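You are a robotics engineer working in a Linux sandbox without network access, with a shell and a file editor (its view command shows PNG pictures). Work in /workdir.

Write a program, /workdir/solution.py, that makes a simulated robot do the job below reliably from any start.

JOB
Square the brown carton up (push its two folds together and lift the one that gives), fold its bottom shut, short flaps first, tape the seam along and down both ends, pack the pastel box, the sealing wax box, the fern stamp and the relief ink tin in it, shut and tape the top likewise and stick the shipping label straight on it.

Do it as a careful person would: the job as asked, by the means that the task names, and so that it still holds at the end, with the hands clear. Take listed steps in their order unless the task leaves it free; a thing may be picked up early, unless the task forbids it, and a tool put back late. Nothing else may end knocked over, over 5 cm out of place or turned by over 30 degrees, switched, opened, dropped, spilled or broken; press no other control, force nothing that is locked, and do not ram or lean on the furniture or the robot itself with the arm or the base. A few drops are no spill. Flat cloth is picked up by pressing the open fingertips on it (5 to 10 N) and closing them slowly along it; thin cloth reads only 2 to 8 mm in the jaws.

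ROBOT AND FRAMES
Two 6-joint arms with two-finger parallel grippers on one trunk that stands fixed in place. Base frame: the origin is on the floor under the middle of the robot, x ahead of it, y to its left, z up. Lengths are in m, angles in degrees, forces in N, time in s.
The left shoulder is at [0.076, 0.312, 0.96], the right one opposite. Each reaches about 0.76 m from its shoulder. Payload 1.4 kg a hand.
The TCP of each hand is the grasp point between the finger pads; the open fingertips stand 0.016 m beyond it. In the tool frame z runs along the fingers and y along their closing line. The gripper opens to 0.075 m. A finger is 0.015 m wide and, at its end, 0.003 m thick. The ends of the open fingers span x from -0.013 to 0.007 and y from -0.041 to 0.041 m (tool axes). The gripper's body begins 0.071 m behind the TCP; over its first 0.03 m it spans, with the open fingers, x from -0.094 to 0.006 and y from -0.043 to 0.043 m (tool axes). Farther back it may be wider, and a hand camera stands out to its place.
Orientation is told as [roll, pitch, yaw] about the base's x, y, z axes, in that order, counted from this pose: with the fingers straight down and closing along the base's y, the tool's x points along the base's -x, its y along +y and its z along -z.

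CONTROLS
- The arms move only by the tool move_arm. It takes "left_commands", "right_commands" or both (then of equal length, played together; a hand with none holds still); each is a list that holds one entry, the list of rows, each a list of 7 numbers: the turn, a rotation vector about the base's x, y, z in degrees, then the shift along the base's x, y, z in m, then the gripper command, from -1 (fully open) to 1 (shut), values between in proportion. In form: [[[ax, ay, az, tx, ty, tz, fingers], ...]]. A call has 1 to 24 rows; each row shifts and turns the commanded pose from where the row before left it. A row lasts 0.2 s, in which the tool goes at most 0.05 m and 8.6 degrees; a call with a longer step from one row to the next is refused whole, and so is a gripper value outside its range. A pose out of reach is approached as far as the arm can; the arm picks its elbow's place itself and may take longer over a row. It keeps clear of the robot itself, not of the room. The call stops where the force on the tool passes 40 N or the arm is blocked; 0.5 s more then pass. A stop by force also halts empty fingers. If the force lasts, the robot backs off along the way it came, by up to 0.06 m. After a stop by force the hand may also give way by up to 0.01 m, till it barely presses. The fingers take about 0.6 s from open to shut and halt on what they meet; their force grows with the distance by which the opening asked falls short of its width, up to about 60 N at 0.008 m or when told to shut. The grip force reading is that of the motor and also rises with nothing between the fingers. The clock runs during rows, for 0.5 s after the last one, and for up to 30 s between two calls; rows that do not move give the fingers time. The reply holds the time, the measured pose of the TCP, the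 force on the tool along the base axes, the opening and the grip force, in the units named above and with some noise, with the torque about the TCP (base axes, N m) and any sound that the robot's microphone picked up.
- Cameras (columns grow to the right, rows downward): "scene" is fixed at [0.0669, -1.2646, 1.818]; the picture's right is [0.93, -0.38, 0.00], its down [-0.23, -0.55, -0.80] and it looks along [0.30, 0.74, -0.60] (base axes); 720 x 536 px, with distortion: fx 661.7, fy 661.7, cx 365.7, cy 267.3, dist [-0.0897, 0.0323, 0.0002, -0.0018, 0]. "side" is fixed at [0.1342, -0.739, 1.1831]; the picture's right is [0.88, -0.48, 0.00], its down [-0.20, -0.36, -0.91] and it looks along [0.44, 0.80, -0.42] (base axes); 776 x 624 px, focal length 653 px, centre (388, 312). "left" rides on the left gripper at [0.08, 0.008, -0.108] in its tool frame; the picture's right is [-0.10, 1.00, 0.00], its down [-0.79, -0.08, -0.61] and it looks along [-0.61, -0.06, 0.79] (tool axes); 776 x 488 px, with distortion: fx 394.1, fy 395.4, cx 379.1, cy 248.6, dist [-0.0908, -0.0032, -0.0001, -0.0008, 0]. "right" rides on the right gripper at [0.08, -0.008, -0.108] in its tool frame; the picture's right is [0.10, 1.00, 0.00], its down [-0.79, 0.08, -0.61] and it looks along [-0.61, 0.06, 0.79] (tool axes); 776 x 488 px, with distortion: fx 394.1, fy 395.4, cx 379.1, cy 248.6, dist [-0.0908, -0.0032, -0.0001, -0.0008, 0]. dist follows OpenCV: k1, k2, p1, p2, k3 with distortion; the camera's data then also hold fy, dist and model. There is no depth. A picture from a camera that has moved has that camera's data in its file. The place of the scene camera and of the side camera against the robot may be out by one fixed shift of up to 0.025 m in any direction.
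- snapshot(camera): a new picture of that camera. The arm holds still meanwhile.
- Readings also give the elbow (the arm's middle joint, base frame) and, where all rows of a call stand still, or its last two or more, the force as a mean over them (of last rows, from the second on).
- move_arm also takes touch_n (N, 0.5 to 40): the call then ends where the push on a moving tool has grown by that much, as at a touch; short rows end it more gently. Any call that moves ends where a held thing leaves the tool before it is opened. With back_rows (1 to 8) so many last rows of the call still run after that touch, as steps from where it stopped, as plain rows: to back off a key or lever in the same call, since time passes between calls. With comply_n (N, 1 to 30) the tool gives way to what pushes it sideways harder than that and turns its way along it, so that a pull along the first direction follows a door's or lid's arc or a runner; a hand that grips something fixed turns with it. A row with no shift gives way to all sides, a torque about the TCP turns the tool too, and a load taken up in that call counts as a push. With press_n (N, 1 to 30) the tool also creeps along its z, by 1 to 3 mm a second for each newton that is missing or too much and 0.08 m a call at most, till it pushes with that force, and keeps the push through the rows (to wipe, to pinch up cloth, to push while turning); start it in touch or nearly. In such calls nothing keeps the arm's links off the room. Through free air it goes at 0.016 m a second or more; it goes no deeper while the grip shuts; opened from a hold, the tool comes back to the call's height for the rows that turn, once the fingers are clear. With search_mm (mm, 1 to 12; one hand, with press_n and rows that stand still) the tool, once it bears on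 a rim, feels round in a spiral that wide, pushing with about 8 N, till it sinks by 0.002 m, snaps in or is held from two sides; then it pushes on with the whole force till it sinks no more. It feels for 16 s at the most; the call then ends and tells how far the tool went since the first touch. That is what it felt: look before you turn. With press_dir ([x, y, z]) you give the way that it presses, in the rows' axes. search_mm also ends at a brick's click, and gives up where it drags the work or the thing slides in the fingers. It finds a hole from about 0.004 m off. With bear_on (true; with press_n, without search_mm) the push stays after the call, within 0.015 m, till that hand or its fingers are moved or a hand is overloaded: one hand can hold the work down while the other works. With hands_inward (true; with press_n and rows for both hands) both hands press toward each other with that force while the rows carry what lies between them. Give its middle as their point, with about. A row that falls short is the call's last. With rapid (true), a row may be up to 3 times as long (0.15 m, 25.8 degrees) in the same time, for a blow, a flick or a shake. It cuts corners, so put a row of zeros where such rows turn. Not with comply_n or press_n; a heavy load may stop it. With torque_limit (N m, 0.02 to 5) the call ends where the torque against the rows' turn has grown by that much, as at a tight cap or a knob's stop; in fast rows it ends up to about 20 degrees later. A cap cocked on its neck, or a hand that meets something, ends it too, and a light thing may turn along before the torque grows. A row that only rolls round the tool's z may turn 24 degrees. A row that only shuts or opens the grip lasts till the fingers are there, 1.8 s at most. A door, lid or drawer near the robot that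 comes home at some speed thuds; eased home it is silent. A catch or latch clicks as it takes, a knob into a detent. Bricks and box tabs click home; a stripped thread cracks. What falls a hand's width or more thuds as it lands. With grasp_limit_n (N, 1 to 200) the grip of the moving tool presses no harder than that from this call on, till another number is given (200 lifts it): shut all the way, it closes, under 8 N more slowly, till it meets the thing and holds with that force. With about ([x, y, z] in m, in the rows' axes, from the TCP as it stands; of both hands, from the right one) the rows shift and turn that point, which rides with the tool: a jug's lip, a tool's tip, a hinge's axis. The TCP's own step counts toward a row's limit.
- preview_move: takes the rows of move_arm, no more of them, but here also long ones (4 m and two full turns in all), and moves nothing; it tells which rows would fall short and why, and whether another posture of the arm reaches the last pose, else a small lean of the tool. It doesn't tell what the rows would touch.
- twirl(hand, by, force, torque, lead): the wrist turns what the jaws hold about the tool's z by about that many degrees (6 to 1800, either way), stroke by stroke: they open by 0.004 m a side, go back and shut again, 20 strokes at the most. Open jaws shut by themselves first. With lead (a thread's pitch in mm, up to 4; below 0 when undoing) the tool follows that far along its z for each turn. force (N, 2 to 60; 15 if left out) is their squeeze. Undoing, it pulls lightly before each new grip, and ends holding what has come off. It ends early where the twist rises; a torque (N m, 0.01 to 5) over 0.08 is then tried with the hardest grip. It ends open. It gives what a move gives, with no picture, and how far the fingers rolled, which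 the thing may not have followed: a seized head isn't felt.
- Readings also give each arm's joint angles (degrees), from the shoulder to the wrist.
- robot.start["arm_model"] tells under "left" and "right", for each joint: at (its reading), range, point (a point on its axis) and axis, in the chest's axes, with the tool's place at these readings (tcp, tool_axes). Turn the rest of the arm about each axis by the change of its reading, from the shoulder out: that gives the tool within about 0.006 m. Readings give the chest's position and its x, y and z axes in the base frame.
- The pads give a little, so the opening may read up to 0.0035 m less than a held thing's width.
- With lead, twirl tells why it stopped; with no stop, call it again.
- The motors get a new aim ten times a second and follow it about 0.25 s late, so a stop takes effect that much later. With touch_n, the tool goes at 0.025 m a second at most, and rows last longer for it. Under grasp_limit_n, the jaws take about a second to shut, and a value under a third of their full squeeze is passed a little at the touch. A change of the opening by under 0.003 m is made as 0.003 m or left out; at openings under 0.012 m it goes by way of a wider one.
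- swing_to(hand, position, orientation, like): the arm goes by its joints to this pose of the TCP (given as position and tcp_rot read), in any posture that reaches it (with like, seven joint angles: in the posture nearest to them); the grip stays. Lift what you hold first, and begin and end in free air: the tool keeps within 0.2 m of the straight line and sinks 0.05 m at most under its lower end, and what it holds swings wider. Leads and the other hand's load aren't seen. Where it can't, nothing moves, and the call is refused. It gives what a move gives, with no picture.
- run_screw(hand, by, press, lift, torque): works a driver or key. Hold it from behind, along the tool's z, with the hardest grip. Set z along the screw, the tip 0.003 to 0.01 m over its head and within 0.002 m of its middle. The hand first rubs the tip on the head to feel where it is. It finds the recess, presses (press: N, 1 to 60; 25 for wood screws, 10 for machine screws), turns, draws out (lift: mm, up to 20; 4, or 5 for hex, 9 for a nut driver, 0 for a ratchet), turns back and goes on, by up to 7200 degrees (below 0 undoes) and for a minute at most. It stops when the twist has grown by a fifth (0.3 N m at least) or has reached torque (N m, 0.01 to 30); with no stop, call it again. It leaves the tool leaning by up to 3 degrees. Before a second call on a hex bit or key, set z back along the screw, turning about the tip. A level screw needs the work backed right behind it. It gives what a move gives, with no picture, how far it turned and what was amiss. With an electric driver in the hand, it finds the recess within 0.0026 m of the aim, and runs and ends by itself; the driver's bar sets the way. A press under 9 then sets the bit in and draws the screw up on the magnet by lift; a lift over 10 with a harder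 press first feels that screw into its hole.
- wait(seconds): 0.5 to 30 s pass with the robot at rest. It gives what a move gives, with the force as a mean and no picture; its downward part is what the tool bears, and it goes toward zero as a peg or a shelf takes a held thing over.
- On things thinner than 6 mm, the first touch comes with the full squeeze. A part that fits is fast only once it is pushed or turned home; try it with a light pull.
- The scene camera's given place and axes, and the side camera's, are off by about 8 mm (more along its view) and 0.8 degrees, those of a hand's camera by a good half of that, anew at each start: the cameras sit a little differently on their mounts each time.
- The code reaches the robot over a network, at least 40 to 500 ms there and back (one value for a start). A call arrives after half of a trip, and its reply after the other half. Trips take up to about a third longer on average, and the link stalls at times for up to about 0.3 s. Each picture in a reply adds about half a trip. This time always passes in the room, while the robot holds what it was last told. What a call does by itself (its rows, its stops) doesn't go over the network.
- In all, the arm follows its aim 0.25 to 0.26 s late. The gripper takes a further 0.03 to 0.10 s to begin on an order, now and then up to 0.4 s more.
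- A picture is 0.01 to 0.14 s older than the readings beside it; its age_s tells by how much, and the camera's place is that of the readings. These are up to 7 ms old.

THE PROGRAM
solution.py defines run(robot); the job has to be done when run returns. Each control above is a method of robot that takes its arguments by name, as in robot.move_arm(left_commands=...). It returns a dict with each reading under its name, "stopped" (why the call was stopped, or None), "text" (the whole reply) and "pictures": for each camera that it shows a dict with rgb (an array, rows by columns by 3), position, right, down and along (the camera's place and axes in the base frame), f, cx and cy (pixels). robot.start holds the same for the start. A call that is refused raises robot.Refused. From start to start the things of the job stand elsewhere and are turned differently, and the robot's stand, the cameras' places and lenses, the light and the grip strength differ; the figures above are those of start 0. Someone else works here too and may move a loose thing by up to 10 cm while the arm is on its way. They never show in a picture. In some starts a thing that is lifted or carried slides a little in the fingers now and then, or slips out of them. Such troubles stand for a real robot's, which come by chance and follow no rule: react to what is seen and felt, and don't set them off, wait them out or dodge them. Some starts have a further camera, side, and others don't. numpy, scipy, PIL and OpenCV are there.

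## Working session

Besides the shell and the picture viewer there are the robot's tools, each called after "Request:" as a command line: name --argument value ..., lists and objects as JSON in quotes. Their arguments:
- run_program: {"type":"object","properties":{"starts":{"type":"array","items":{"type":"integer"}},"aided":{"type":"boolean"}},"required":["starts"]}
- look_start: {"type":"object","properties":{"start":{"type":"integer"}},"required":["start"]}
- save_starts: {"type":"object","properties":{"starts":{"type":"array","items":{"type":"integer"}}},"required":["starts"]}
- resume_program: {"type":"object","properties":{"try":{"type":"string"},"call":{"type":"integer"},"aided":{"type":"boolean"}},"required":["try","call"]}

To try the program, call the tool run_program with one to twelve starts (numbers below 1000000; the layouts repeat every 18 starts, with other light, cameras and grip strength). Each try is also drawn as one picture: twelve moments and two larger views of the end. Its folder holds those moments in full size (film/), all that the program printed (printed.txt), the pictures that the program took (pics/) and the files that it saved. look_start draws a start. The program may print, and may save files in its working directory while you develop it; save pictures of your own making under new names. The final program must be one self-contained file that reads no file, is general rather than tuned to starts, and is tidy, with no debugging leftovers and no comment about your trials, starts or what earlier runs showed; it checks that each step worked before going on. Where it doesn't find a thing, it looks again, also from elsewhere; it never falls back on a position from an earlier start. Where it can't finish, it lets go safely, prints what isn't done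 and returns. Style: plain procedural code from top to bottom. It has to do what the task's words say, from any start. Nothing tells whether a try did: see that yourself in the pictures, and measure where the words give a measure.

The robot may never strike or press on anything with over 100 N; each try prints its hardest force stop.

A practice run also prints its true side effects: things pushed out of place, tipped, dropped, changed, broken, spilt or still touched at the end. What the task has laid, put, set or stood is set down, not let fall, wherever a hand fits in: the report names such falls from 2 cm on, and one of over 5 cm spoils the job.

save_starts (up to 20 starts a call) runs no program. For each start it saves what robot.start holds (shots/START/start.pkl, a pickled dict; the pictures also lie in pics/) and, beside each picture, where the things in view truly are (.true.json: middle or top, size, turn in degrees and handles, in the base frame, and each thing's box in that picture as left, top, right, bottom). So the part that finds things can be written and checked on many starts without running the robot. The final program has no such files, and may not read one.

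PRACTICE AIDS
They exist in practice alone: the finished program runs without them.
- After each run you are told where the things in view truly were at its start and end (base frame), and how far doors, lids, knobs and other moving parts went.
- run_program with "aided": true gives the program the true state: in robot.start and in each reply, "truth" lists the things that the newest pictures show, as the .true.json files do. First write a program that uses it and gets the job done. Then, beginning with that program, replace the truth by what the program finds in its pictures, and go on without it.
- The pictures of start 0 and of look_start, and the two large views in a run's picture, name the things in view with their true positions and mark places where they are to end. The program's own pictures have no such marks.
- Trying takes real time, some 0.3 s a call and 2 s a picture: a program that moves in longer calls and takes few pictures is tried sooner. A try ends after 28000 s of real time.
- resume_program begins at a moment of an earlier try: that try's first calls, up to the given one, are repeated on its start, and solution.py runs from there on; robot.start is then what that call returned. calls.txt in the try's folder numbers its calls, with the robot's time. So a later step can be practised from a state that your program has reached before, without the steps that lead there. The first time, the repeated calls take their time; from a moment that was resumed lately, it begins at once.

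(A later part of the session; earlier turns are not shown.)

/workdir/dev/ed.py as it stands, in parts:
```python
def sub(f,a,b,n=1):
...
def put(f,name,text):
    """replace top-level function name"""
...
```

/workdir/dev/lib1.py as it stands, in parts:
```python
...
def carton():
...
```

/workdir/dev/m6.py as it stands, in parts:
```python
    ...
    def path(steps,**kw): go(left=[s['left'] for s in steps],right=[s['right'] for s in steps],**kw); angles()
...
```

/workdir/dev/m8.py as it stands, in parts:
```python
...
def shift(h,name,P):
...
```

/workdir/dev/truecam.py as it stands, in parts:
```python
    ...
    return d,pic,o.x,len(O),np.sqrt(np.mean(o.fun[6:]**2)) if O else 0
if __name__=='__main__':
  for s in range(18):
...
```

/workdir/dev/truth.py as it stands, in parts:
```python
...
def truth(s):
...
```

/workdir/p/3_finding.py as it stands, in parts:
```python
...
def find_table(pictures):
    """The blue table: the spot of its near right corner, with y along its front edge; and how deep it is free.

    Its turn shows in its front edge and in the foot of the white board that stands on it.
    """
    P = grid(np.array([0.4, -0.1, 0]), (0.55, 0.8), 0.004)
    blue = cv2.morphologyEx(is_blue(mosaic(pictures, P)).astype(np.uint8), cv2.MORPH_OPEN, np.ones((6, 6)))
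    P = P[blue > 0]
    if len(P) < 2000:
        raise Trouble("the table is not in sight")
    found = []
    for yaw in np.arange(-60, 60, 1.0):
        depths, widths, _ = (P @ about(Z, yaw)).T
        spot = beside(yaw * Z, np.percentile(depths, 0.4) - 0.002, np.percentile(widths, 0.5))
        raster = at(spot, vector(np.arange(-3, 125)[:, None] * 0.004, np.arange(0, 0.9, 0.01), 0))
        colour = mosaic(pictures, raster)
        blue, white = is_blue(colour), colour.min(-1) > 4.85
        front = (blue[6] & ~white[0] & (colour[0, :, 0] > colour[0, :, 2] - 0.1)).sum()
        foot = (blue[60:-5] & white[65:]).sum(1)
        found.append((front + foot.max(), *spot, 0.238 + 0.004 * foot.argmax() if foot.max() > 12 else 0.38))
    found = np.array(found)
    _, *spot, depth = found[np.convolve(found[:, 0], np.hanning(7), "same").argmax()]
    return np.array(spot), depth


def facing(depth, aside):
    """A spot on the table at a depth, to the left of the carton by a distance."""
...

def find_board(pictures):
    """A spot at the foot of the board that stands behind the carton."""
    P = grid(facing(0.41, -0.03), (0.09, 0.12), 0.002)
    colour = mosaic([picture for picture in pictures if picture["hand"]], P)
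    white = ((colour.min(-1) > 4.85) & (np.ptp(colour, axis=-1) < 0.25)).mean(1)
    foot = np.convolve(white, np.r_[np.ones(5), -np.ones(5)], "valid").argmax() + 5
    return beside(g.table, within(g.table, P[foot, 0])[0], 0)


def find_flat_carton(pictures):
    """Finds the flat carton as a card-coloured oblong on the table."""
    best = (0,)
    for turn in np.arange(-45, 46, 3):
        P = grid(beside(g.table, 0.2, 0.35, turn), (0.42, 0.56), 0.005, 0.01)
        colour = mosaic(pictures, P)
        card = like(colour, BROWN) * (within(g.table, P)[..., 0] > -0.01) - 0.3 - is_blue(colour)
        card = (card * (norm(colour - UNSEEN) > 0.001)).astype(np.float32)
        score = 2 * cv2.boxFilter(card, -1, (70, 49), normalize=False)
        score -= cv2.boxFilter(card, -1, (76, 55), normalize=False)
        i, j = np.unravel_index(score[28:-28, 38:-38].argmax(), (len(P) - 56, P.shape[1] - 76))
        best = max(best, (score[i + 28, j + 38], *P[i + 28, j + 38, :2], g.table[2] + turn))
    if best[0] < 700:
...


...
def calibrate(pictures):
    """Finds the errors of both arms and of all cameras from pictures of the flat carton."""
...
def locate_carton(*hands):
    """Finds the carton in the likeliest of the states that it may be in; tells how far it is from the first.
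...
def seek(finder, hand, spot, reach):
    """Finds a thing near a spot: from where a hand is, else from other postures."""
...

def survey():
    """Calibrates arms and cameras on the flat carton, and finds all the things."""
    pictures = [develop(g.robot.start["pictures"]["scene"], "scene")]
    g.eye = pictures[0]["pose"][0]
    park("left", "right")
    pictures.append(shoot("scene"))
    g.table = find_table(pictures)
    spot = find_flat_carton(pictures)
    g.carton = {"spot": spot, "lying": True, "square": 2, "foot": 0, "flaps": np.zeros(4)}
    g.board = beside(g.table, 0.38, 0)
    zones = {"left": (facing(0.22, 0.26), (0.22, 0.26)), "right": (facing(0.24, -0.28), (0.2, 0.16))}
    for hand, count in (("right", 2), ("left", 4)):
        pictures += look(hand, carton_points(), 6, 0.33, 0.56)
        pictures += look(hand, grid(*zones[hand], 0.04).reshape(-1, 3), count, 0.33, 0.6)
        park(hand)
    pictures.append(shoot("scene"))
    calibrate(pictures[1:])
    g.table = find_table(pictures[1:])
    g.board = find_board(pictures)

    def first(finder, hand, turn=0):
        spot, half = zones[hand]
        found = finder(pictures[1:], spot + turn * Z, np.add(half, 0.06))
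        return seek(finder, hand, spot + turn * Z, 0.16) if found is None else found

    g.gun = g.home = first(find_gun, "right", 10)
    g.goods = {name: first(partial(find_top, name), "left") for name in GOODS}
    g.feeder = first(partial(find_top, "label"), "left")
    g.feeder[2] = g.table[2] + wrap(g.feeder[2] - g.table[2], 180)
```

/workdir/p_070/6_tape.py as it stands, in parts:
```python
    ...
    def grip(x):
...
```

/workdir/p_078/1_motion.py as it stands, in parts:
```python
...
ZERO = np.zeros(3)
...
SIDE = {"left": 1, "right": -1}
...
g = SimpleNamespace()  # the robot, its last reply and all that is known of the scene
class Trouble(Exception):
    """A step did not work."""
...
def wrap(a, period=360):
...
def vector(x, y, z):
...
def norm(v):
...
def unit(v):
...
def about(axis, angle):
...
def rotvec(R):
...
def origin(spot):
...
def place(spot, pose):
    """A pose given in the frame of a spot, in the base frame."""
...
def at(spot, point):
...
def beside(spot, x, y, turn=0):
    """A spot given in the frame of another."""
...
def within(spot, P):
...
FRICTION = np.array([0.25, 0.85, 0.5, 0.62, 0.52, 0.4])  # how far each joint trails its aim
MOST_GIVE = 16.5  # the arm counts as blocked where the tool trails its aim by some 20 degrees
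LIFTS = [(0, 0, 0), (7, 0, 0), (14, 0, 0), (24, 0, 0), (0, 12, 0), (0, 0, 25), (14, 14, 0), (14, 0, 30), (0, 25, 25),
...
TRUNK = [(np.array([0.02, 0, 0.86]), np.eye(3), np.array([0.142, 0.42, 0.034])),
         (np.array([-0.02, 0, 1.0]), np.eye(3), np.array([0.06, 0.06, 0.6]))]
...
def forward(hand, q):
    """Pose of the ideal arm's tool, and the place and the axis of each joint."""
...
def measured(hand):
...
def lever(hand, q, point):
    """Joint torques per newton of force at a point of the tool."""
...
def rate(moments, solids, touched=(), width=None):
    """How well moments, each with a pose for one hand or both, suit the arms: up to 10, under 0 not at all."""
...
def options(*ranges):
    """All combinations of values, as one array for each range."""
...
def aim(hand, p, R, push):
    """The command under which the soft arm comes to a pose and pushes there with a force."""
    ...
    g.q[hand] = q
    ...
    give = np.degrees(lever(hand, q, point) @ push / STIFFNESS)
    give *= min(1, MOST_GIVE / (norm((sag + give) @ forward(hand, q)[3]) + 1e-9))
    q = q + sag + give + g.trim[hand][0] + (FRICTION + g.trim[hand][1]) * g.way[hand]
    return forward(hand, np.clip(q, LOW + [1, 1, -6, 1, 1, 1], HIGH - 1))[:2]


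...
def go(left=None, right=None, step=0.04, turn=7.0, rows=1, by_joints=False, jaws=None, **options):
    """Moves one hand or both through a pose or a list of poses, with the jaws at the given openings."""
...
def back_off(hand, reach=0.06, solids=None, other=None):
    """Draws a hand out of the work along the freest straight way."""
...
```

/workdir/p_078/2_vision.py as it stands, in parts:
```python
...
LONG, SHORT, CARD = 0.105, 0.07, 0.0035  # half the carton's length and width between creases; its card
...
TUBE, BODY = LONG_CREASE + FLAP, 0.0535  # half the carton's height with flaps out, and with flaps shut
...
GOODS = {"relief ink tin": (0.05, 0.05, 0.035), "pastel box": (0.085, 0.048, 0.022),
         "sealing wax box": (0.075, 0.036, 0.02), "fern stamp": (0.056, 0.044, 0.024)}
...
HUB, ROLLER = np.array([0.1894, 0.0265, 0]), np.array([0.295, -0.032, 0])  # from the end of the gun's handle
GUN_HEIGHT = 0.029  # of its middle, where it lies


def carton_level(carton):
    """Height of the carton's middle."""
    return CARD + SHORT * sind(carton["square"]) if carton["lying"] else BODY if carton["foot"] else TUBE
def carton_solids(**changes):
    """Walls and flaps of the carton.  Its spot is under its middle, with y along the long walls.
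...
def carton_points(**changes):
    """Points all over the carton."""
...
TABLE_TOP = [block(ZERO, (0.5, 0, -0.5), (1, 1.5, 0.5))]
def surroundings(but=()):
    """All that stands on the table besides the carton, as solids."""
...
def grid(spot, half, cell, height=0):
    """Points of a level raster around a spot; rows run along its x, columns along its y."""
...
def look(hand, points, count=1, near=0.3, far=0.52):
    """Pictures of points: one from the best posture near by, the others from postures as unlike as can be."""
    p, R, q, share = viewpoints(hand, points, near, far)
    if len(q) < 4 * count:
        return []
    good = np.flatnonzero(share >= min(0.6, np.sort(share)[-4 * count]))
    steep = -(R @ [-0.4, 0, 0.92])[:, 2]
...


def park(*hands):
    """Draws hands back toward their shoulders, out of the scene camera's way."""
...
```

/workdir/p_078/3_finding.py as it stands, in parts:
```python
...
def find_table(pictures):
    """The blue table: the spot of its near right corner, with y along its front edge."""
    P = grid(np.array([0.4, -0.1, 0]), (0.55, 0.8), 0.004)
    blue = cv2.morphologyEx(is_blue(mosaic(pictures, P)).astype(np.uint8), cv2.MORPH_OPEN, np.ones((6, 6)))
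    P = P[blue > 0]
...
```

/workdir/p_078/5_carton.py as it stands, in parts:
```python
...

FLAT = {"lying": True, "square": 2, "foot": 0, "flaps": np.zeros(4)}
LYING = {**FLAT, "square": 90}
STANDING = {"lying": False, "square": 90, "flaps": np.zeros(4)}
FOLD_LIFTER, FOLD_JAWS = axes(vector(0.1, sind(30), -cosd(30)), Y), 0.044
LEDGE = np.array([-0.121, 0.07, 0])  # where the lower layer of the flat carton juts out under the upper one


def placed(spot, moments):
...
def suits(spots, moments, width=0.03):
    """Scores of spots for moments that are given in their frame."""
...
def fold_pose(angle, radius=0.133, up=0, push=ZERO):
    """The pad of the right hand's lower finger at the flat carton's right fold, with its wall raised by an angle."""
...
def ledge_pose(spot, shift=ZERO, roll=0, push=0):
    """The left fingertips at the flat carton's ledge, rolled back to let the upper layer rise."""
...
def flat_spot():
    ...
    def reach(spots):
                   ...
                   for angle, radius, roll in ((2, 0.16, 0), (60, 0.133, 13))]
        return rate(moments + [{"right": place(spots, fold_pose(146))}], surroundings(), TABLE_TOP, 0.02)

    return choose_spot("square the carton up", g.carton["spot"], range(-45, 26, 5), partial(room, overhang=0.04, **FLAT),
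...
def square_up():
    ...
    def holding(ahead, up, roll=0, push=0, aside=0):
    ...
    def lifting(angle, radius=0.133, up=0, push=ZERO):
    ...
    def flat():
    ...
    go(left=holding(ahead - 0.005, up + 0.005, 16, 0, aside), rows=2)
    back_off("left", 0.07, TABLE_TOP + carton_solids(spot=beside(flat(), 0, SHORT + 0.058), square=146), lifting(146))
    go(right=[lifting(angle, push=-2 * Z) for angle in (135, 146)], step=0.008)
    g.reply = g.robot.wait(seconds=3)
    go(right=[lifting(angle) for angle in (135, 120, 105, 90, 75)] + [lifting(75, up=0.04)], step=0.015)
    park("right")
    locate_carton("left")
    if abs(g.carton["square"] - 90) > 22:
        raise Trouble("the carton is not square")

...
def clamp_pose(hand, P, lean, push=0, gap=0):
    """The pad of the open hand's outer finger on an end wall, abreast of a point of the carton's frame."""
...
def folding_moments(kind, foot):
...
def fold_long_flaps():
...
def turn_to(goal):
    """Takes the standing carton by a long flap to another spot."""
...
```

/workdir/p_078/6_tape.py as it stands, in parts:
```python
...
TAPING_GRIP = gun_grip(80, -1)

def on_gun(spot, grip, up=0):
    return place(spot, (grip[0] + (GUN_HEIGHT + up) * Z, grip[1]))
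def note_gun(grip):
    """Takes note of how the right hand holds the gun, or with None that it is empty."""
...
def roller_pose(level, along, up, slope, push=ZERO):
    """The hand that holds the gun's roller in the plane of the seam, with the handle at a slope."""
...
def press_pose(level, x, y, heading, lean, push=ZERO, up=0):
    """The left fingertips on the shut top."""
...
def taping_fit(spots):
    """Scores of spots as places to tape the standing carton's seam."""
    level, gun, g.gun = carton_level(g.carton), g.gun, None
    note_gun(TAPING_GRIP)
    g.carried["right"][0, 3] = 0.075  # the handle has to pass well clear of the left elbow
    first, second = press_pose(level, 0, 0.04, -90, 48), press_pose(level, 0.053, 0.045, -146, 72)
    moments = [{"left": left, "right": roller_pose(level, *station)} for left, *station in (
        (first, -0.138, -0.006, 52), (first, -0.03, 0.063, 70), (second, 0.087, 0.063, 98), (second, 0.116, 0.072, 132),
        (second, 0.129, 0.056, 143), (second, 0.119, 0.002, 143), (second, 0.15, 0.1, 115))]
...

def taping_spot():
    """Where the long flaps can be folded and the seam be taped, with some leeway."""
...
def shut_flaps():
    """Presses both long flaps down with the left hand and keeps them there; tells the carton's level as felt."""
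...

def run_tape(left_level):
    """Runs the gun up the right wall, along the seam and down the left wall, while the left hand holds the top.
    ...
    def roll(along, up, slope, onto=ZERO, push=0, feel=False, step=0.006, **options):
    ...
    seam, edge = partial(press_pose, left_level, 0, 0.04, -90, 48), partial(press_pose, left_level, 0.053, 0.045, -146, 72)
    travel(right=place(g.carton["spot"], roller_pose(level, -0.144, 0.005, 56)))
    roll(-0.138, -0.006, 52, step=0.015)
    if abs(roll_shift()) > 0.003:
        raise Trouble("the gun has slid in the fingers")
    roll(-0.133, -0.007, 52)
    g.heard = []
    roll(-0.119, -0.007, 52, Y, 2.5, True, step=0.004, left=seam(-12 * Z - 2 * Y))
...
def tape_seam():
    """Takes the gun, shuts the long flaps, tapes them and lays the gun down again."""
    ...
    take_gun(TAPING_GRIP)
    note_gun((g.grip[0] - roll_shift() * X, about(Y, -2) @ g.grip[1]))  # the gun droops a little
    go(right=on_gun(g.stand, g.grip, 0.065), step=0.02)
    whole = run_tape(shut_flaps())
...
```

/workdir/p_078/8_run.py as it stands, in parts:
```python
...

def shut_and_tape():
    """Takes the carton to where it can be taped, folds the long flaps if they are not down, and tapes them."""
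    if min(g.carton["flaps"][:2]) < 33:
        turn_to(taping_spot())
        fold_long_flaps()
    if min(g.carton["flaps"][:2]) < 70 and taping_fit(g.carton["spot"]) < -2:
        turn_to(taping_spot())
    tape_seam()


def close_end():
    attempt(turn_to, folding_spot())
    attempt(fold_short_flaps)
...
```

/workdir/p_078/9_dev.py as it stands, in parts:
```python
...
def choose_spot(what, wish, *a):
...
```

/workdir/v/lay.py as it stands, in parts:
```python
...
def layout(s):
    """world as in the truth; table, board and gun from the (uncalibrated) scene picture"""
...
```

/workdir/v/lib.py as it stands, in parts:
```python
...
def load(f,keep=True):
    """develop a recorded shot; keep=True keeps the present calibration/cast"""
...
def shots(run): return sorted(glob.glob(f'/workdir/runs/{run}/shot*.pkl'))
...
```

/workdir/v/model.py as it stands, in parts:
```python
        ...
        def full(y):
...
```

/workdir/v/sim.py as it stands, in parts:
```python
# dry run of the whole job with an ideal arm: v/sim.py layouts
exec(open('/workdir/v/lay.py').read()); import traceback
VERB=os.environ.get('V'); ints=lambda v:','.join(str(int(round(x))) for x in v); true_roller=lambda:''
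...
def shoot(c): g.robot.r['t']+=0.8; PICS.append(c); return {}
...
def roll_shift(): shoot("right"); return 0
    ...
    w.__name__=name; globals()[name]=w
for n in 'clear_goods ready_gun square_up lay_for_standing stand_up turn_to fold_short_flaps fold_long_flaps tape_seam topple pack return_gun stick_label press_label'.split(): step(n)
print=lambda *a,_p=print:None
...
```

```bash
cd /workdir; cat > /tmp/e2.py <<'EOF'
exec(open('/workdir/dev/ed.py').read())
sub(1,'''MOST_GIVE = 16.5  # the arm counts as blocked where the tool trails its aim by some 20 degrees''',
'''MOST_TURN, MOST_SHIFT = 16.5, 0.084  # an arm counts as blocked where its tool trails the aim by much more''')
sub(1,'''    give *= min(1, MOST_GIVE / (norm((sag + give) @ forward(hand, q)[3]) + 1e-9))
''','''    turn, shift = norm((sag + give) @ forward(hand, q)[3]), norm(np.radians(sag + give) @ lever(hand, q, ZERO))
    give /= max(1, turn / MOST_TURN, shift / MOST_SHIFT)
''')
# survey
src=open('/workdir/p/3_finding.py').read()
i=src.index('def find_board'); j=src.index('def find_flat_carton'); open('/workdir/p/3_finding.py','w').write(src[:i]+src[j:])
sub(3,'''    """The blue table: the spot of its near right corner, with y along its front edge; and how deep it is free.

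    Its turn shows in its front edge and in the foot of the white board that stands on it.
''','''    """Spots of the blue table's near right corner and of the white board's foot, with y along the front edge.
''')
sub(3,'''front edge.
    """
    P = grid(np.array([0.4''','''front edge."""
    P = grid(np.array([0.4''')
sub(3,'''    return np.array(spot), depth
''','''    return np.array(spot), beside(spot, depth, 0)
''')
put(3,'survey','''def survey():
    """Calibrates arms and cameras on the flat carton, and finds all the things."""
    pictures = [shoot("scene")]
    g.eye = pictures[0]["pose"][0]
    park("left", "right")
    pictures.append(shoot("scene"))
    g.table, board = find_table(pictures)
    g.board = beside(g.table, min(within(g.table, origin(board))[0] - 0.02, 0.38), 0)
    g.carton = {**FLAT, "spot": find_flat_carton(pictures)}
    zones = {"left": (facing(0.22, 0.26), (0.22, 0.26)), "right": (facing(0.24, -0.28), (0.2, 0.16))}
    for hand, count in (("right", 2), ("left", 4)):
        pictures += look(hand, carton_points(), 6, 0.33, 0.56)
        if sum(picture["hand"] == hand for picture in pictures) < 3:
            raise Trouble("the " + hand + " camera cannot be brought to the carton")
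        pictures += look(hand, grid(*zones[hand], 0.04).reshape(-1, 3), count, 0.33, 0.6)
        park(hand)
    pictures.append(shoot("scene"))
    calibrate(pictures[1:])
    g.table, g.board = find_table(pictures[1:])

    def first(finder, hand, turn=0):
        spot, half = zones[hand]
        found = finder(pictures[1:], spot + turn * Z, np.add(half, 0.06))
        return seek(finder, hand, spot + turn * Z, 0.16) if found is None else found

    g.gun = g.home = first(find_gun, "right", 10)
    g.goods = {name: first(partial(find_top, name), "left") for name in GOODS}
    g.feeder = first(partial(find_top, "label"), "left")
    g.feeder[2] = g.table[2] + wrap(g.feeder[2] - g.table[2], 180)
''')
sub(2,'''    if len(q) < 4 * count:
        return []
''','''    count = min(count, len(q) // 4)
    if not count:
        return []
''')
sub(5,'''FLAT = {"lying": True, "square": 2, "foot": 0, "flaps": np.zeros(4)}
LYING = {**FLAT, "square": 90}
STANDING = {"lying": False, "square": 90, "flaps": np.zeros(4)}
''','')
sub(2,'''GUN_HEIGHT = 0.029  # of its middle, where it lies
''','''GUN_HEIGHT = 0.029  # of its middle, where it lies
FLAT = {"lying": True, "square": 2, "foot": 0, "flaps": np.zeros(4)}
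LYING = {**FLAT, "square": 90}
STANDING = {"lying": False, "square": 90, "flaps": np.zeros(4)}
''')
# retreat of the left hand
sub(5,'''LEDGE = np.array([-0.121, 0.07, 0])  # where the lower layer of the flat carton juts out under the upper one
''','''LEDGE = np.array([-0.121, 0.07, 0])  # where the lower layer of the flat carton juts out under the upper one
OFF_LEDGE = np.array([-0.014, 0.045, 0.02])
''')
sub(5,'''        return rate(moments + [{"right": place(spots, fold_pose(146))}], surroundings(), TABLE_TOP, 0.02)
''','''        moments.append({"left": ledge_pose(spots, OFF_LEDGE, 13), "right": place(spots, fold_pose(146))})
        return rate(moments, surroundings(), TABLE_TOP, 0.02)
''')
sub(5,'''    back_off("left", 0.07, TABLE_TOP + carton_solids(spot=beside(flat(), 0, SHORT + 0.058), square=146), lifting(146))
''','''    go(left=[holding(ahead - 0.015, up + 0.008, 15, 0, aside), ledge_pose(spot, OFF_LEDGE + ahead * X, 13)], step=0.015)
''')
# taping
sub(6,'''    note_gun(TAPING_GRIP)
    g.carried["right"][0, 3] = 0.075''','''    note_gun(as_held(0.003))
    g.carried["right"][0, 3] = 0.075''')
sub(6,'''        (first, -0.138, -0.006, 52), (first, -0.03''','''        (first, -0.133, -0.007, 52), (first, -0.03''')
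sub(6,'''def on_gun(spot''','''def as_held(shift):
    """The grip for taping once the gun is lifted and droops a little, with the fingers farther back by a shift."""
    return TAPING_GRIP[0] - shift * X, about(Y, -2) @ TAPING_GRIP[1]


def on_gun(spot''')
sub(6,'''    note_gun((g.grip[0] - roll_shift() * X, about(Y, -2) @ g.grip[1]))  # the gun droops a little
''','''    note_gun(as_held(roll_shift()))
''')
sub(6,'''roller_pose(level, -0.144, 0.005, 56)))
    roll(-0.138, -0.006, 52, step=0.015)
''','''roller_pose(level, -0.141, 0.012, 57)))
    roll(-0.134, -0.005, 53, step=0.015)
''')
sub(6,'''    roll(-0.133, -0.007, 52)
''','''    roll(-0.131, -0.007, 52)
''')
put(6,'taping_spot','''def taping_spot(folded=False):
    """Where the seam can be taped with some leeway: where the long flaps can be folded, or if they are, near by."""
    def leeway(spots):
        return np.min([taping_fit(spots + shift * X) for shift in (-0.01, 0.006)], 0) + 1

    foot, spot = g.carton["foot"], g.carton["spot"]
    fitting = partial(room, overhang=0.035, **STANDING, foot=foot)
    if folded:
        return choose_spot("tape the carton", spot, np.clip(spot[2], 40, 50) + np.array([-3, 0, 3]), fitting, leeway)
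    toppling = [{hand: clamp_pose(hand, vector(-0.0483, 0, TUBE + 0.028), 70) for hand in SIDE}] * (not foot)
    return choose_spot("tape the carton", (0.46, -0.14, 45), range(30, 67, 3), fitting,
                       partial(suits, moments=folding_moments("long", foot)), leeway,
                       lambda spots: suits(spots, toppling, 0.075) + 4)
''')
sub(6,'''def run_tape(left_level):''','''def slide_to(goal):
    """Slides the carton, its long flaps folded, to a spot near by under the left fingertips."""
    def pose(spot, up=0, push=0):
        return place(spot, press_pose(level, 0, 0.04, -90, 48, -push * Z, up))

    flaps, level = g.carton["flaps"], shut_flaps()
    start, bias = g.carton["spot"], ZERO
    g.states = [{"spot": spot, "flaps": flaps} for spot in (goal, start)]
    way = unit((goal - start) * [1, 1, 0] + 1e-6)
    for share in (0.5, 1, 1, 1):
        p, R, push = pose(start + share * (goal - start), push=8)
        go(left=(p + bias, R, push + 2 * way), step=0.005, rows=2)
        bias = bias + 0.7 * (p - measured("left")[0]) * [1, 1, 0]
    go(left=pose(goal, 0.01), rows=3)
    go(left=pose(goal, 0.07), jaws={"left": 0.075}, step=0.015)
    locate_carton("left")


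def run_tape(left_level):''')
put(8,'shut_and_tape','''def shut_and_tape():
    """Takes the carton to where it can be taped, folds the long flaps if they are not down, and tapes them."""
    if min(g.carton["flaps"][:2]) < 33:
        turn_to(taping_spot())
        fold_long_flaps()
    for _ in range(3):
        goal = taping_spot(True)
        if taping_fit(g.carton["spot"]) > min(1, taping_fit(goal) - 3):
            break
        slide_to(goal)
    tape_seam()
''')
sub(9,"fold_long_flaps tape_seam","fold_long_flaps slide_to tape_seam")
EOF
python3 /tmp/e2.py; sed -i 's/fold_long_flaps tape_seam/fold_long_flaps slide_to tape_seam/' v/sim.py; cat > v/q8.py <<'EOF'
exec(open('/workdir/v/lib.py').read())
for run in ('075_start36','077_start36','078_start39'):
  for f in shots(run):
    cam,raw,rep,st,tr=pickle.load(open(f,'rb')); g.__dict__.update(st); g.reply=rep
    if g.grip and norm(g.want['left'][2])>5:
        g.trim['left']=np.zeros((2,6)); p,R=forward('left',g.q['left'])[:2]; o=[norm(g.command['left'][0]-p)]
        for F in (g.want['left'][2], about(Z,g.carton['spot'][2])@(-13*Z-4*Y),about(Z,g.carton['spot'][2])@(-12*Z-2*Y)):
            c,C=aim('left',*g.want['left'][:2],F); o+=[norm(c-p),norm(rotvec(C@R.T))]
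        print(run,np.array(o))
EOF
python3 v/q8.py; cat v/lay.py | grep -n "find_table\|find_board"; cat /tmp/s1.txt | cut -c1-200 | head -60
```

```text
075_start36 [ 0.102  0.09  15.064  0.091 14.582  0.09  15.019]
075_start36 [ 0.102  0.09  15.112  0.091 14.627  0.09  15.067]
075_start36 [ 0.101  0.09  15.136  0.091 14.654  0.09  15.091]
075_start36 [ 0.105  0.091 14.779  0.091 14.366  0.091 14.742]
077_start36 [ 0.101  0.09  15.236  0.09  14.769  0.09  15.193]
078_start39 [ 0.1    0.09  14.931  0.09  14.37   0.09  14.88 ]
7:        pics=[develop(st['pictures']['scene'],'scene')]; g.table=find_table(pics)
11:        pics[0]['hand']='x'; g.board=find_board(pics); gun=find_gun(pics,facing(0.24,-0.28)+10*Z,(0.26,0.22))
--- 13 t=143 calls=67 pics=14 cpu=16
  shift:144 best:8
  RETRY shift no way within reach to set the sealing wax box down
  shift:144 best:8
  RETRY shift no way within reach to set the sealing wax box down
  shift:144 best:8
  RETRY shift no way within reach to set the sealing wax box down
  shift:144 best:8
  RETRY shift no way within reach to set the sealing wax box down
  clear_goods[137s] 
  GAVE UP shift
--- 17 t=169 calls=76 pics=15 cpu=20
  shift:144 best:8
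  RETRY shift no way within reach to set the relief ink tin down
  shift:144 best:8
  RETRY shift no way within reach to set the relief ink tin down
  shift:144 best:8
  RETRY shift no way within reach to set the relief ink tin down
  shift:144 best:8
  RETRY shift no way within reach to set the relief ink tin down
  clear_goods[164s] 
  GAVE UP shift
```

```bash
cd /workdir; sed -i 's/MOST_TURN, MOST_SHIFT = 16.5, 0.084/MOST_TURN, MOST_SHIFT = 16.5, 0.086/' p/1_motion.py; python3 - <<'EOF'
s=open('/workdir/v/lay.py').read()
s=s.replace("g.table=find_table(pics)","g.table,g.board=find_table(pics)").replace("pics[0]['hand']='x'; g.board=find_board(pics); ","")
open('/workdir/v/lay.py','w').write(s)
EOF
cat > v/top.py <<'EOF'
exec(open('/workdir/v/lay.py').read())
def draw(name=None,extra=()):
    im=np.full((520,760,3),255,np.uint8); px=lambda P:np.int32(np.c_[380-(P[...,1].ravel())*520,470-P[...,0].ravel()*520])
    for x in np.arange(0,0.9,0.1): cv2.line(im,(0,int(470-x*520)),(760,int(470-x*520)),(230,230,230)); cv2.putText(im,f'{x:.1f}',(2,int(470-x*520)),0,0.4,(0,0,0))
    for y in np.arange(-0.7,0.71,0.1): cv2.line(im,(int(380-y*520),0),(int(380-y*520),520),(230,230,230)); cv2.putText(im,f'{y:.1f}',(int(380-y*520)-10,515),0,0.4,(0,0,0))
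    cv2.polylines(im,[px(at(g.table,vector(np.array([0.6,0,0,0.6]),np.array([0,0,0.9,0.9]),0)))],False,(255,100,0),2)
    cv2.polylines(im,[px(at(g.board,vector(0,np.array([0,0.9]),0)))],False,(0,0,0),2)
    def box(s,c):
        m,R,h=s; P=m+options((-1,1),(-1,1),(-1,1)).T*h@R.T; cv2.polylines(im,[cv2.convexHull(px(P))],True,c,1)
    b=g.board; g.board=None
    for s in surroundings(): box(s,(0,0,200))
    g.board=b
    for s in carton_solids()+list(extra): box(s,(0,100,160))
    box(TRUNK[0],(100,100,100))
    for n,s in g.goods.items(): cv2.putText(im,n[:3],tuple(px(origin(s))[0]),0,0.4,(0,0,0))
    return im
if __name__=='__main__' and sys.argv[0].endswith('top.py'):
    ims=[]
    for s in map(int,sys.argv[1:]): layout(s); ims.append(draw()); print(s,g.table,g.board,g.carton['spot'],g.gun,g.feeder,g.goods)
    cv2.imwrite('/workdir/view/t2.jpg',np.hstack(ims))
EOF
python3 v/top.py 13 17; python3 -c "
import json,glob
for s in (13,17):
  for f in glob.glob(f'/workdir/shots/{s}/pics/*true.json'):
    for t in json.load(open(f)):
      if 'carton' not in t['name']: print(s,f[-20:],{k:v for k,v in t.items() if k in('name','centre','yaw','handles','size')})
" | sort -k1,1 -k4 -u | cut -c1-210
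```

```text
13 [ -0.009  -0.24  -43.5  ] [  0.312  -0.545 -43.5  ] [  0.428  -0.153 -52.   ] [ -0.035  -0.33  -30.   ] [  0.672   0.01  -45.   ] {'relief ink tin': array([0.563, 0.044, 6.   ]), 'pastel box': array([  0.566,   0.185, -98.   ]), 'sealing wax box': array([  0.429,   0.13 , 164.   ]), 'fern stamp': array([  0.644,   0.111, 122.   ])}
17 [  0.072  -0.073 -45.   ] [  0.378  -0.379 -45.   ] [  0.313  -0.13  -46.   ] [  0.015  -0.27  -30.   ] [  0.615   0.007 -35.   ] {'relief ink tin': array([  0.464,   0.035, -41.   ]), 'pastel box': array([ 0.423,  0.172, 30.   ]), 'sealing wax box': array([ 0.547,  0.087, 74.   ]), 'fern stamp': array([ 0.56 , -0.103, -9.   ])}Traceback (most recent call last):
  File "<string>", line 6, in <module>
    if 'carton' not in t['name']: print(s,f[-20:],{k:v for k,v in t.items() if k in('name','centre','yaw','handles','size')})
                       ~^^^^^^^^
TypeError: string indices must be integers, not 'str'
```

View /workdir/view/t2.jpg

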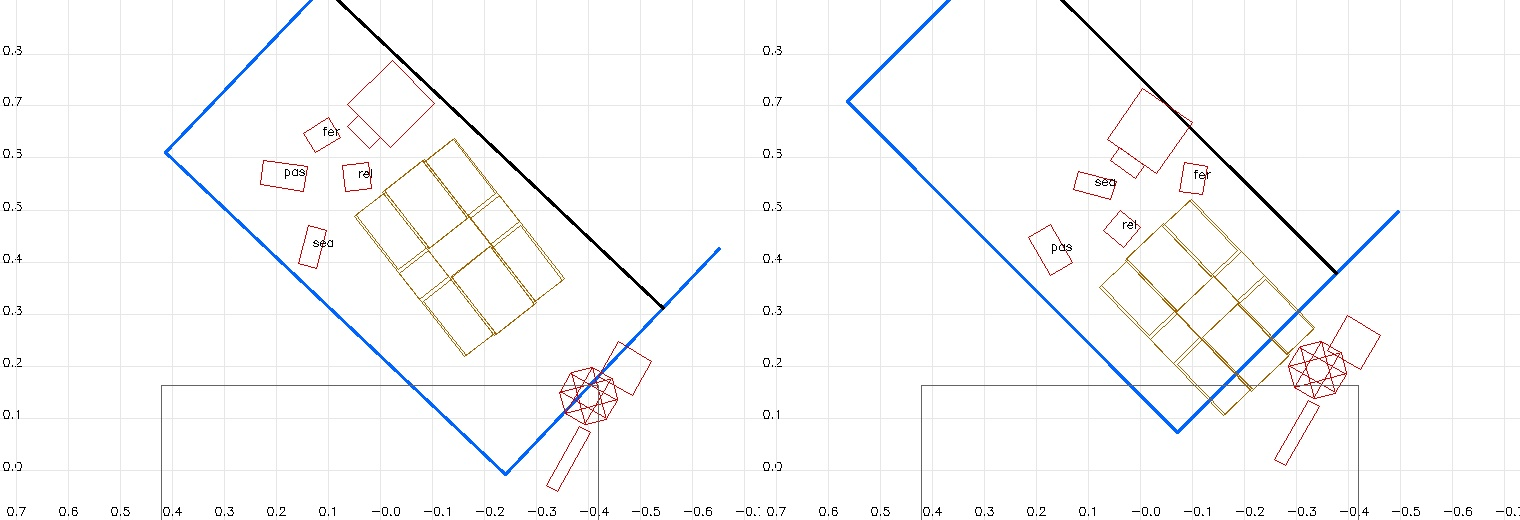

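Request:
look_start --start 13

```text
t: 0.0
left_position: [0.2631, 0.4642, 0.9697]
left_tcp_rot: [0.2, 0.0, 0.4]
left_wrist_force: [0.4, 0.7, 0.0]
left_ft_torque: [0.02, -0.01, 0.02]
left_grip_width: 0.0749
left_grasp_force: 0.0
left_joint angles: [-33.6, 5.3, 0.0, 101.4, 73.2, 90.1, -33.1]
left_elbow: [0.0969, 0.325, 1.2228]
right_position: [0.3189, -0.0995, 0.9373]
right_tcp_rot: [0.8, -0.3, 0.1]
right_wrist_force: [0.0, -0.1, 0.1]
right_ft_torque: [0.01, 0.0, -0.02]
right_grip_width: 0.0749
right_grasp_force: 0.1
right_joint angles: [33.3, 19.9, 0.0, 90.8, 68.6, 89.5, 33.2]
right_elbow: [0.1519, -0.2401, 1.2079]
chest position: [0.0001, 0.0001, 0.9598]
chest axes: [[1.0, 0.0, 0.0], [0.0, 1.0, 0.0], [0.0, 0.0, 1.0]]
pictures: runs/079_start13/pics/000_scene.png, runs/079_start13/pics/000_right.png, runs/079_start13/pics/000_left.png, runs/079_start13/pics/000_side.png
```

```bash
cd /workdir; cat dev/truth.py; python3 -c "
import sys; sys.path.insert(0,'dev')
from truth import truth
for s in (13,17):
  for n,t in truth(s).items():
      if 'carton' not in n: print(s,{k:v for k,v in t.items() if k in('name','centre','yaw','handles','size')})
"; ls shots/13/pics shots/17/pics
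```

```text
import json,glob
def truth(s):
    T={}
    for f in glob.glob(f'/workdir/shots/{s}/**/*.true.json',recursive=True):
        d=json.load(open(f))
        for t in (d if isinstance(d,list) else d.get('things',d)): T[t['name']]=t
    return T
13 {'name': 'pastel box', 'centre': [0.566, 0.185, 0.731], 'size': [0.085, 0.048, 0.022], 'yaw': -98.0}
13 {'name': 'sealing wax box', 'centre': [0.429, 0.13, 0.73], 'size': [0.075, 0.036, 0.02], 'yaw': 164.0}
13 {'name': 'fern stamp', 'centre': [0.644, 0.111, 0.732], 'size': [0.044, 0.056, 0.024], 'yaw': 32.0}
13 {'name': 'relief ink tin', 'centre': [0.563, 0.044, 0.737], 'size': [0.05, 0.05, 0.035], 'yaw': 6.0}
13 {'name': 'shipping label', 'centre': [0.672, 0.01, 0.795], 'size': [0.06, 0.09, 0.0], 'yaw': -135.0}
17 {'name': 'pastel box', 'centre': [0.423, 0.172, 0.731], 'size': [0.085, 0.048, 0.022], 'yaw': 30.0}
17 {'name': 'sealing wax box', 'centre': [0.547, 0.087, 0.73], 'size': [0.075, 0.036, 0.02], 'yaw': 74.0}
17 {'name': 'fern stamp', 'centre': [0.56, -0.103, 0.732], 'size': [0.044, 0.056, 0.024], 'yaw': -99.0}
17 {'name': 'relief ink tin', 'centre': [0.464, 0.035, 0.737], 'size': [0.05, 0.05, 0.035], 'yaw': -41.0}
17 {'name': 'shipping label', 'centre': [0.615, 0.007, 0.795], 'size': [0.06, 0.09, 0.0], 'yaw': -125.0}
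shots/13/pics:
000_left.json
000_left.png
000_left.true.json
000_right.json
000_right.png
000_right.true.json
000_scene.json
000_scene.png
000_scene.true.json
000_side.json
000_side.png
000_side.true.json

shots/17/pics:
000_left.json
000_left.png
000_left.true.json
000_right.json
000_right.png
000_right.true.json
000_scene.json
000_scene.png
000_scene.true.json
000_side.json
000_side.png
000_side.true.json
```

```bash
cd /workdir; python3 -c "
import cv2,numpy as np
ims=[cv2.resize(cv2.imread(f'shots/{s}/pics/000_{c}.png'),(720,540)) for s in (13,17) for c in ('scene','side')]
cv2.imwrite('view/t2.jpg',np.vstack([np.hstack(ims[:2]),np.hstack(ims[2:])]),[1,80])"; for s in 13 17; do for c in scene side; do python3 -c "import json;print(json.load(open('shots/$s/pics/000_$c.json'))['position'])"; done; done
```

```text
[0.6299, 0.739, 1.3963]
[0.7607, 1.5819, 1.337]
[0.4738, 0.5919, 1.3673]
[0.6017, 1.4487, 1.238]
```

View /workdir/view/t2.jpg

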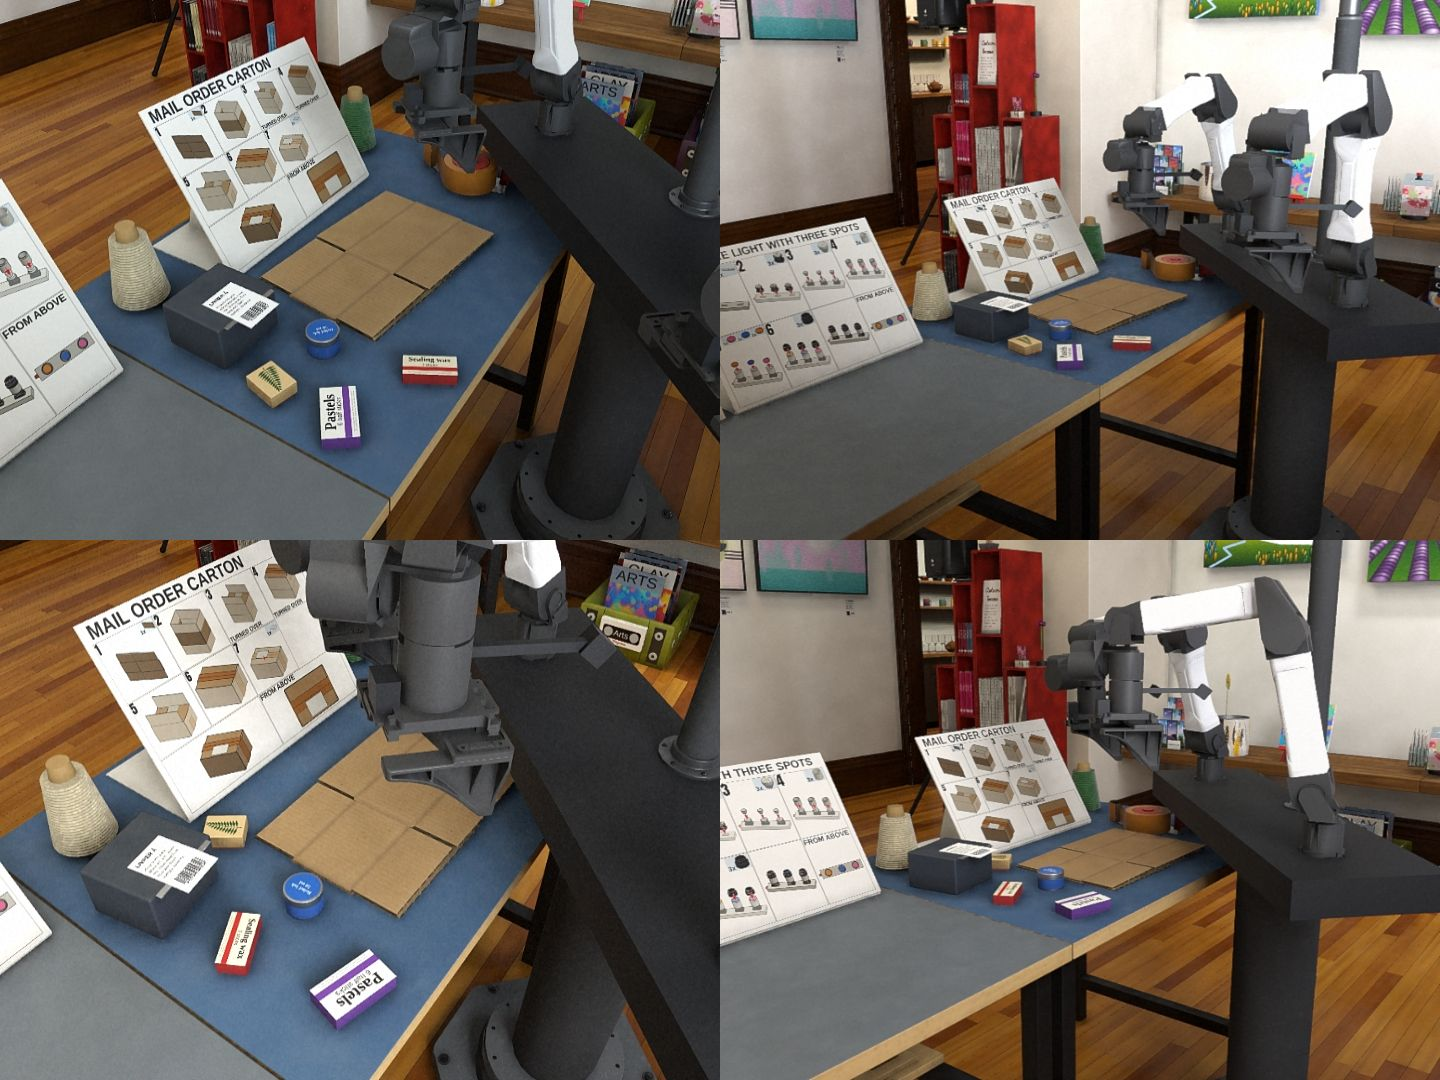

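```bash
cd /workdir; grep -H -E "TEXT" runs/0[67]*/log.txt | grep -i -E "slip|left the|leaves|fell|thud|slid" | cut -c1-200; echo; grep -n -B12 -A8 -i -E "slip|left the" runs/074_start2/log.txt | grep -v -E "shot|fit " | cut -c1-150 | tail -50
```

```text
runs/073_start2/log.txt:   TEXT ['stopped in row 8 (left hand): the held thing left the tool; the commanded pose is now the measured one']
runs/073_start7/log.txt:   TEXT ['stopped in row 9 (left hand): the held thing left the tool; the commanded pose is now the measured one']
runs/074_start14/log.txt:   TEXT ['stopped in row 3 (left hand): the held thing left the tool; the commanded pose is now the measured one']
runs/074_start14/log.txt:   TEXT ['stopped in row 1 (left hand): the held thing left the tool; the commanded pose is now the measured one']
runs/074_start2/log.txt:   TEXT ['stopped in row 4 (right hand): the held thing left the tool; the commanded pose is now the measured one']
runs/074_start7/log.txt:   TEXT ['stopped in row 9 (left hand): the held thing left the tool; the commanded pose is now the measured one']
runs/074_start7/log.txt:   TEXT ['stopped in row 3 (left hand): the held thing left the tool; the commanded pose is now the measured one']
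runs/074_start7/log.txt:   TEXT ['stopped in row 11 (left hand): the held thing left the tool; the commanded pose is now the measured one']
runs/074_start7/log.txt:   TEXT ['stopped in row 11 (left hand): the held thing left the tool; the commanded pose is now the measured one']
runs/074_start7/log.txt:   TEXT ['stopped in row 1 (left hand): the held thing left the tool; the commanded pose is now the measured one']
runs/075_start36/log.txt:   TEXT ['stopped in row 1 (left hand): the held thing left the tool; the commanded pose is now the measured one']

437-   LOCATED 472,-95,39 sq85 fl94,90,90,90 moved4 err -4,5,-2.5 th87
438-t726.4 R 648,-308,1032 e-4,4,0/1 F0,0,0 m18 w21.7 
439:   TEXT ['stopped in row 4 (right hand): the held thing left the tool; the commanded pose is now the measured one']
440-t728.5 R 656,-313,1003 e0,0,0/0 F-1,1,-3 m21  | c468,-89,841 psi42 th87 bb72 fb71
441-FAIL Traceback (most recent call last):
442-  File "solution.py", line 1322, in act
443-    go(convert(left), convert(right), **options)
444-    ~~^^^^^^^^^^^^^^^^^^^^^^^^^^^^^^^^^^^^^^^^^^
445-  File "solution.py", line 2257, in go
446-    try: _go(left, right, **k)
447-         ~~~^^^^^^^^^^^^^^^^^^
448-  File "solution.py", line 376, in go
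449-    send(commands, **options)
450-    ~~~~^^^^^^^^^^^^^^^^^^^^^
451-  File "solution.py", line 352, in send
452-    raise Trouble("an arm fell short of its way: " + str(g.reply["stopped"] or "out of reach"))
453:<run_path>.Trouble: an arm fell short of its way: stopped in row 4 (right hand): the held thing left the tool; the commanded pose is now the measu
454-
455:RETRY shut_and_tape an arm fell short of its way: stopped in row 4 (right hand): the held thing left the tool; the commanded pose is now the measu
456-t729.7 L 452,-70,922 e1,1,0/0 F0,0,0 m38 w44.2 
457-t731.3 L 452,-69,922 e0,2,-1/0 F0,0,0 m38 w56.5  | c468,-89,841 psi42 th87 bb70 fb69
458-t735.1 L 403,-74,948 e-16,13,-23/6 F2,-2,2 m35 w56.3  | c467,-89,841 psi42 th87 bb53 fb53
459-t736.2 R 656,-312,1012 e0,1,9/2 F-1,1,-3 m21 
460-t739.9 R 654,-362,1063 e-3,2,29/4 F-1,1,-3 m12 
461-   SWING right
462-t741.6 R 655,-362,1064 e-2,2,29/4 F-1,1,-3 m12 
```

```bash
cd /workdir; (python3 v/sim.py 1 3 4 11 > /tmp/s1.txt 2>&1 &) ; python3 v/sim.py 0 9 15 16 > /tmp/s2.txt 2>&1; sleep 20; cat /tmp/s1.txt /tmp/s2.txt | cut -c1-220
```

```text
--- 0 t=1070 calls=403 pics=120 cpu=96
  square_up[72s] lackl-29@locate_carton:208
  fold_short_flaps[57s] arms4@fold_short_flaps:380
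  fold_long_flaps[40s] arms9@swing_flaps:368
  topple[52s] easel-1@transfer:247
  fold_short_flaps[59s] arms3@fold_short_flaps:380
  fold_long_flaps[40s] arms14@swing_flaps:368
  label 10,10,10,10,10,10,7,2,3,-23,-3,-23,-23,-23
  DONE
--- 9 t=1157 calls=446 pics=134 cpu=150
  square_up[85s] lackl-26@locate_carton:208
  fold_short_flaps[54s] arms3@swing_flaps:368
  fold_long_flaps[40s] arms13@swing_flaps:368
  fold_short_flaps[57s] arms3@fold_short_flaps:380
  turn_to[27s] arms-4@turn_to:436
  fold_long_flaps[43s] arms14@swing_flaps:368
  spot tape the carton 440,-220,37 2
  label 8,6,7,10,9,10,9,10,4,10,-2,10,-11,5
  DONE
--- 15 t=1169 calls=445 pics=140 cpu=126
  spot square the carton up 440,-260,0 2
  square_up[105s] lackl-22@locate_carton:208
  fold_short_flaps[56s] arms4@fold_short_flaps:380
  fold_long_flaps[42s] arms6@swing_flaps:368
  tape_seam[141s] thingsl-2@run_tape:256
  fold_short_flaps[55s] arms3@fold_short_flaps:380
  spot tape the carton 440,-240,36 1
  fold_long_flaps[42s] arms7@swing_flaps:368
  spot tape the carton 440,-240,37 -0
  label 1,-5,-2,-2,-3,5,0,10,7,10,3,10,-6,10
  DONE
--- 16 t=1156 calls=442 pics=134 cpu=142
  square_up[88s] lackl-23@locate_carton:208
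  lay_for_standing[37s] easel0@transfer:247
  fold_short_flaps[57s] arms4@swing_flaps:368
  fold_long_flaps[40s] arms13@swing_flaps:368
  tape_seam[146s] thingsl-3@run_tape:255
  pack[28s] trunkl-5@pick:61
  fold_short_flaps[57s] arms3@fold_short_flaps:380
  spot tape the carton 440,-240,36 1
  fold_long_flaps[41s] arms7@swing_flaps:368
  spot tape the carton 440,-240,37 2
  label -3,6,2,10,-2,10,-7,10,-15,10,-29,10,-62,-14
  DONE
```

```bash
cd /workdir; cat > /tmp/e3.py <<'EOF'
exec(open('/workdir/dev/ed.py').read())
sub(5,'''        moments.append({"left": ledge_pose(spots, OFF_LEDGE, 13), "right": place(spots, fold_pose(146))})
''','''        moments += [{"left": ledge_pose(spots, OFF_LEDGE, 13), "right": place(spots, fold_pose(146))},
                    {"left": ledge_pose(spots, OFF_LEDGE + 0.13 * Z, 13)}]
''')
sub(5,'''    park("right")
    locate_carton("left")
    if abs(g.carton["square"] - 90) > 22:''','''    park("right")
    go(left=ledge_pose(spot, OFF_LEDGE + 0.13 * Z, 13), step=0.025)
    locate_carton("left")
    if abs(g.carton["square"] - 90) > 22:''')
sub(6,"np.clip(spot[2], 40, 50)","np.clip(spot[2], 37, 50)")
EOF
python3 /tmp/e3.py; cat /tmp/s1.txt | cut -c1-200; PRE="(clear_goods(),ready_gun(),square_up())" V=1 python3 v/sim.py 1 15 | cut -c1-200; cat x/all.py; dev/go 56
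```

```text
--- 1 t=0 calls=0 pics=0 cpu=1
  clear_goods[0s] 
  Traceback (most recent call last):
  File "/workdir/p/8_run.py", line 33, in attempt
    return step(*args)
  File "/workdir/p/4_goods.py", line 131, in shift
    park(other)
    ~~~~^^^^^^^
  File "/workdir/p/2_vision.py", line 350, in park
    sight = g.eye + np.linspace(0.3, 1, 30)[:, None] * ([0.44, -0.08, 0.8] - g.eye)
            ^^^^^
AttributeError: 'types.SimpleNamespace' object has no attribute 'eye'

--- 15 t=0 calls=0 pics=0 cpu=1
  clear_goods[0s] 
  Traceback (most recent call last):
  File "/workdir/p/8_run.py", line 33, in attempt
    return step(*args)
  File "/workdir/p/4_goods.py", line 131, in shift
    park(other)
    ~~~~^^^^^^^
  File "/workdir/p/2_vision.py", line 350, in park
    sight = g.eye + np.linspace(0.3, 1, 30)[:, None] * ([0.44, -0.08, 0.8] - g.eye)
            ^^^^^
AttributeError: 'types.SimpleNamespace' object has no attribute 'eye'

steps(*STEPS)
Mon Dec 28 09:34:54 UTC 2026
```

```bash
cd /workdir; PRE="(survey(),clear_goods(),ready_gun(),square_up())" V=1 python3 v/sim.py 1 15 | cut -c1-200; cat /tmp/s1.txt | cut -c1-200; dev/go 56
```

```text
--- 1 t=188 calls=78 pics=21 cpu=22
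  clear_goods[75s] 
  move_gun [ 0.342 -0.502 18.503] [ 0.385 -0.644 25.   ] reach -13.880288706682421
  ready_gun[22s] 
  spot square the carton up 470,-200,15 5
  square_up[86s] 
  DONE
--- 15 t=207 calls=84 pics=27 cpu=19
  clear_goods[79s] 
  move_gun [ 0.251 -0.533  8.119] [ 0.368 -0.695 55.   ] reach -9.963133981328795
  ready_gun[20s] 
  spot square the carton up 440,-260,0 2
  square_up[102s] 
  DONE
--- 1 t=1155 calls=440 pics=134 cpu=146
  fold_short_flaps[57s] arms4@fold_short_flaps:380
  fold_long_flaps[40s] arms13@swing_flaps:368
  fold_short_flaps[59s] arms3@fold_short_flaps:380
  fold_long_flaps[40s] arms14@swing_flaps:368
  label 10,3,10,10,10,10,10,6,9,6,5,8,4,10
  DONE
--- 3 t=1195 calls=454 pics=135 cpu=179
  square_up[89s] lackl-23@locate_carton:208
  fold_short_flaps[57s] arms4@fold_short_flaps:380
  fold_long_flaps[40s] arms13@swing_flaps:368
  topple[54s] easel-1@transfer:247
  fold_short_flaps[59s] arms3@fold_short_flaps:380
  fold_long_flaps[40s] arms14@swing_flaps:368
  label -23,-2,-9,-4,-4,-12,-5,-23,-10,-23,-23,-23,-23,-23
  DONE
--- 4 t=1147 calls=444 pics=134 cpu=143
  square_up[86s] lackl-25@locate_carton:208
  fold_short_flaps[56s] arms4@fold_short_flaps:380
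  fold_long_flaps[39s] arms13@swing_flaps:368
  fold_short_flaps[56s] arms3@fold_short_flaps:380
  spot tape the carton 440,-240,36 1
  fold_long_flaps[42s] arms7@swing_flaps:368
  spot tape the carton 440,-240,37 2
  label -2,10,-5,10,-9,10,-16,10,-24,10,-50,-15,-62,-23
  DONE
--- 11 t=1156 calls=445 pics=134 cpu=132
  square_up[89s] trunkl-0@square_up:167 lackl-25@locate_carton:208
  fold_short_flaps[56s] arms4@fold_short_flaps:380
  fold_long_flaps[39s] arms13@swing_flaps:368
  fold_short_flaps[55s] arms3@fold_short_flaps:380
  spot tape the carton 440,-240,36 1
  fold_long_flaps[41s] arms7@swing_flaps:368
  spot tape the carton 440,-240,37 2
  label -2,-1,-2,6,2,10,5,10,-1,10,-9,10,-25,10
  DONE
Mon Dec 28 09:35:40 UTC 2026
```

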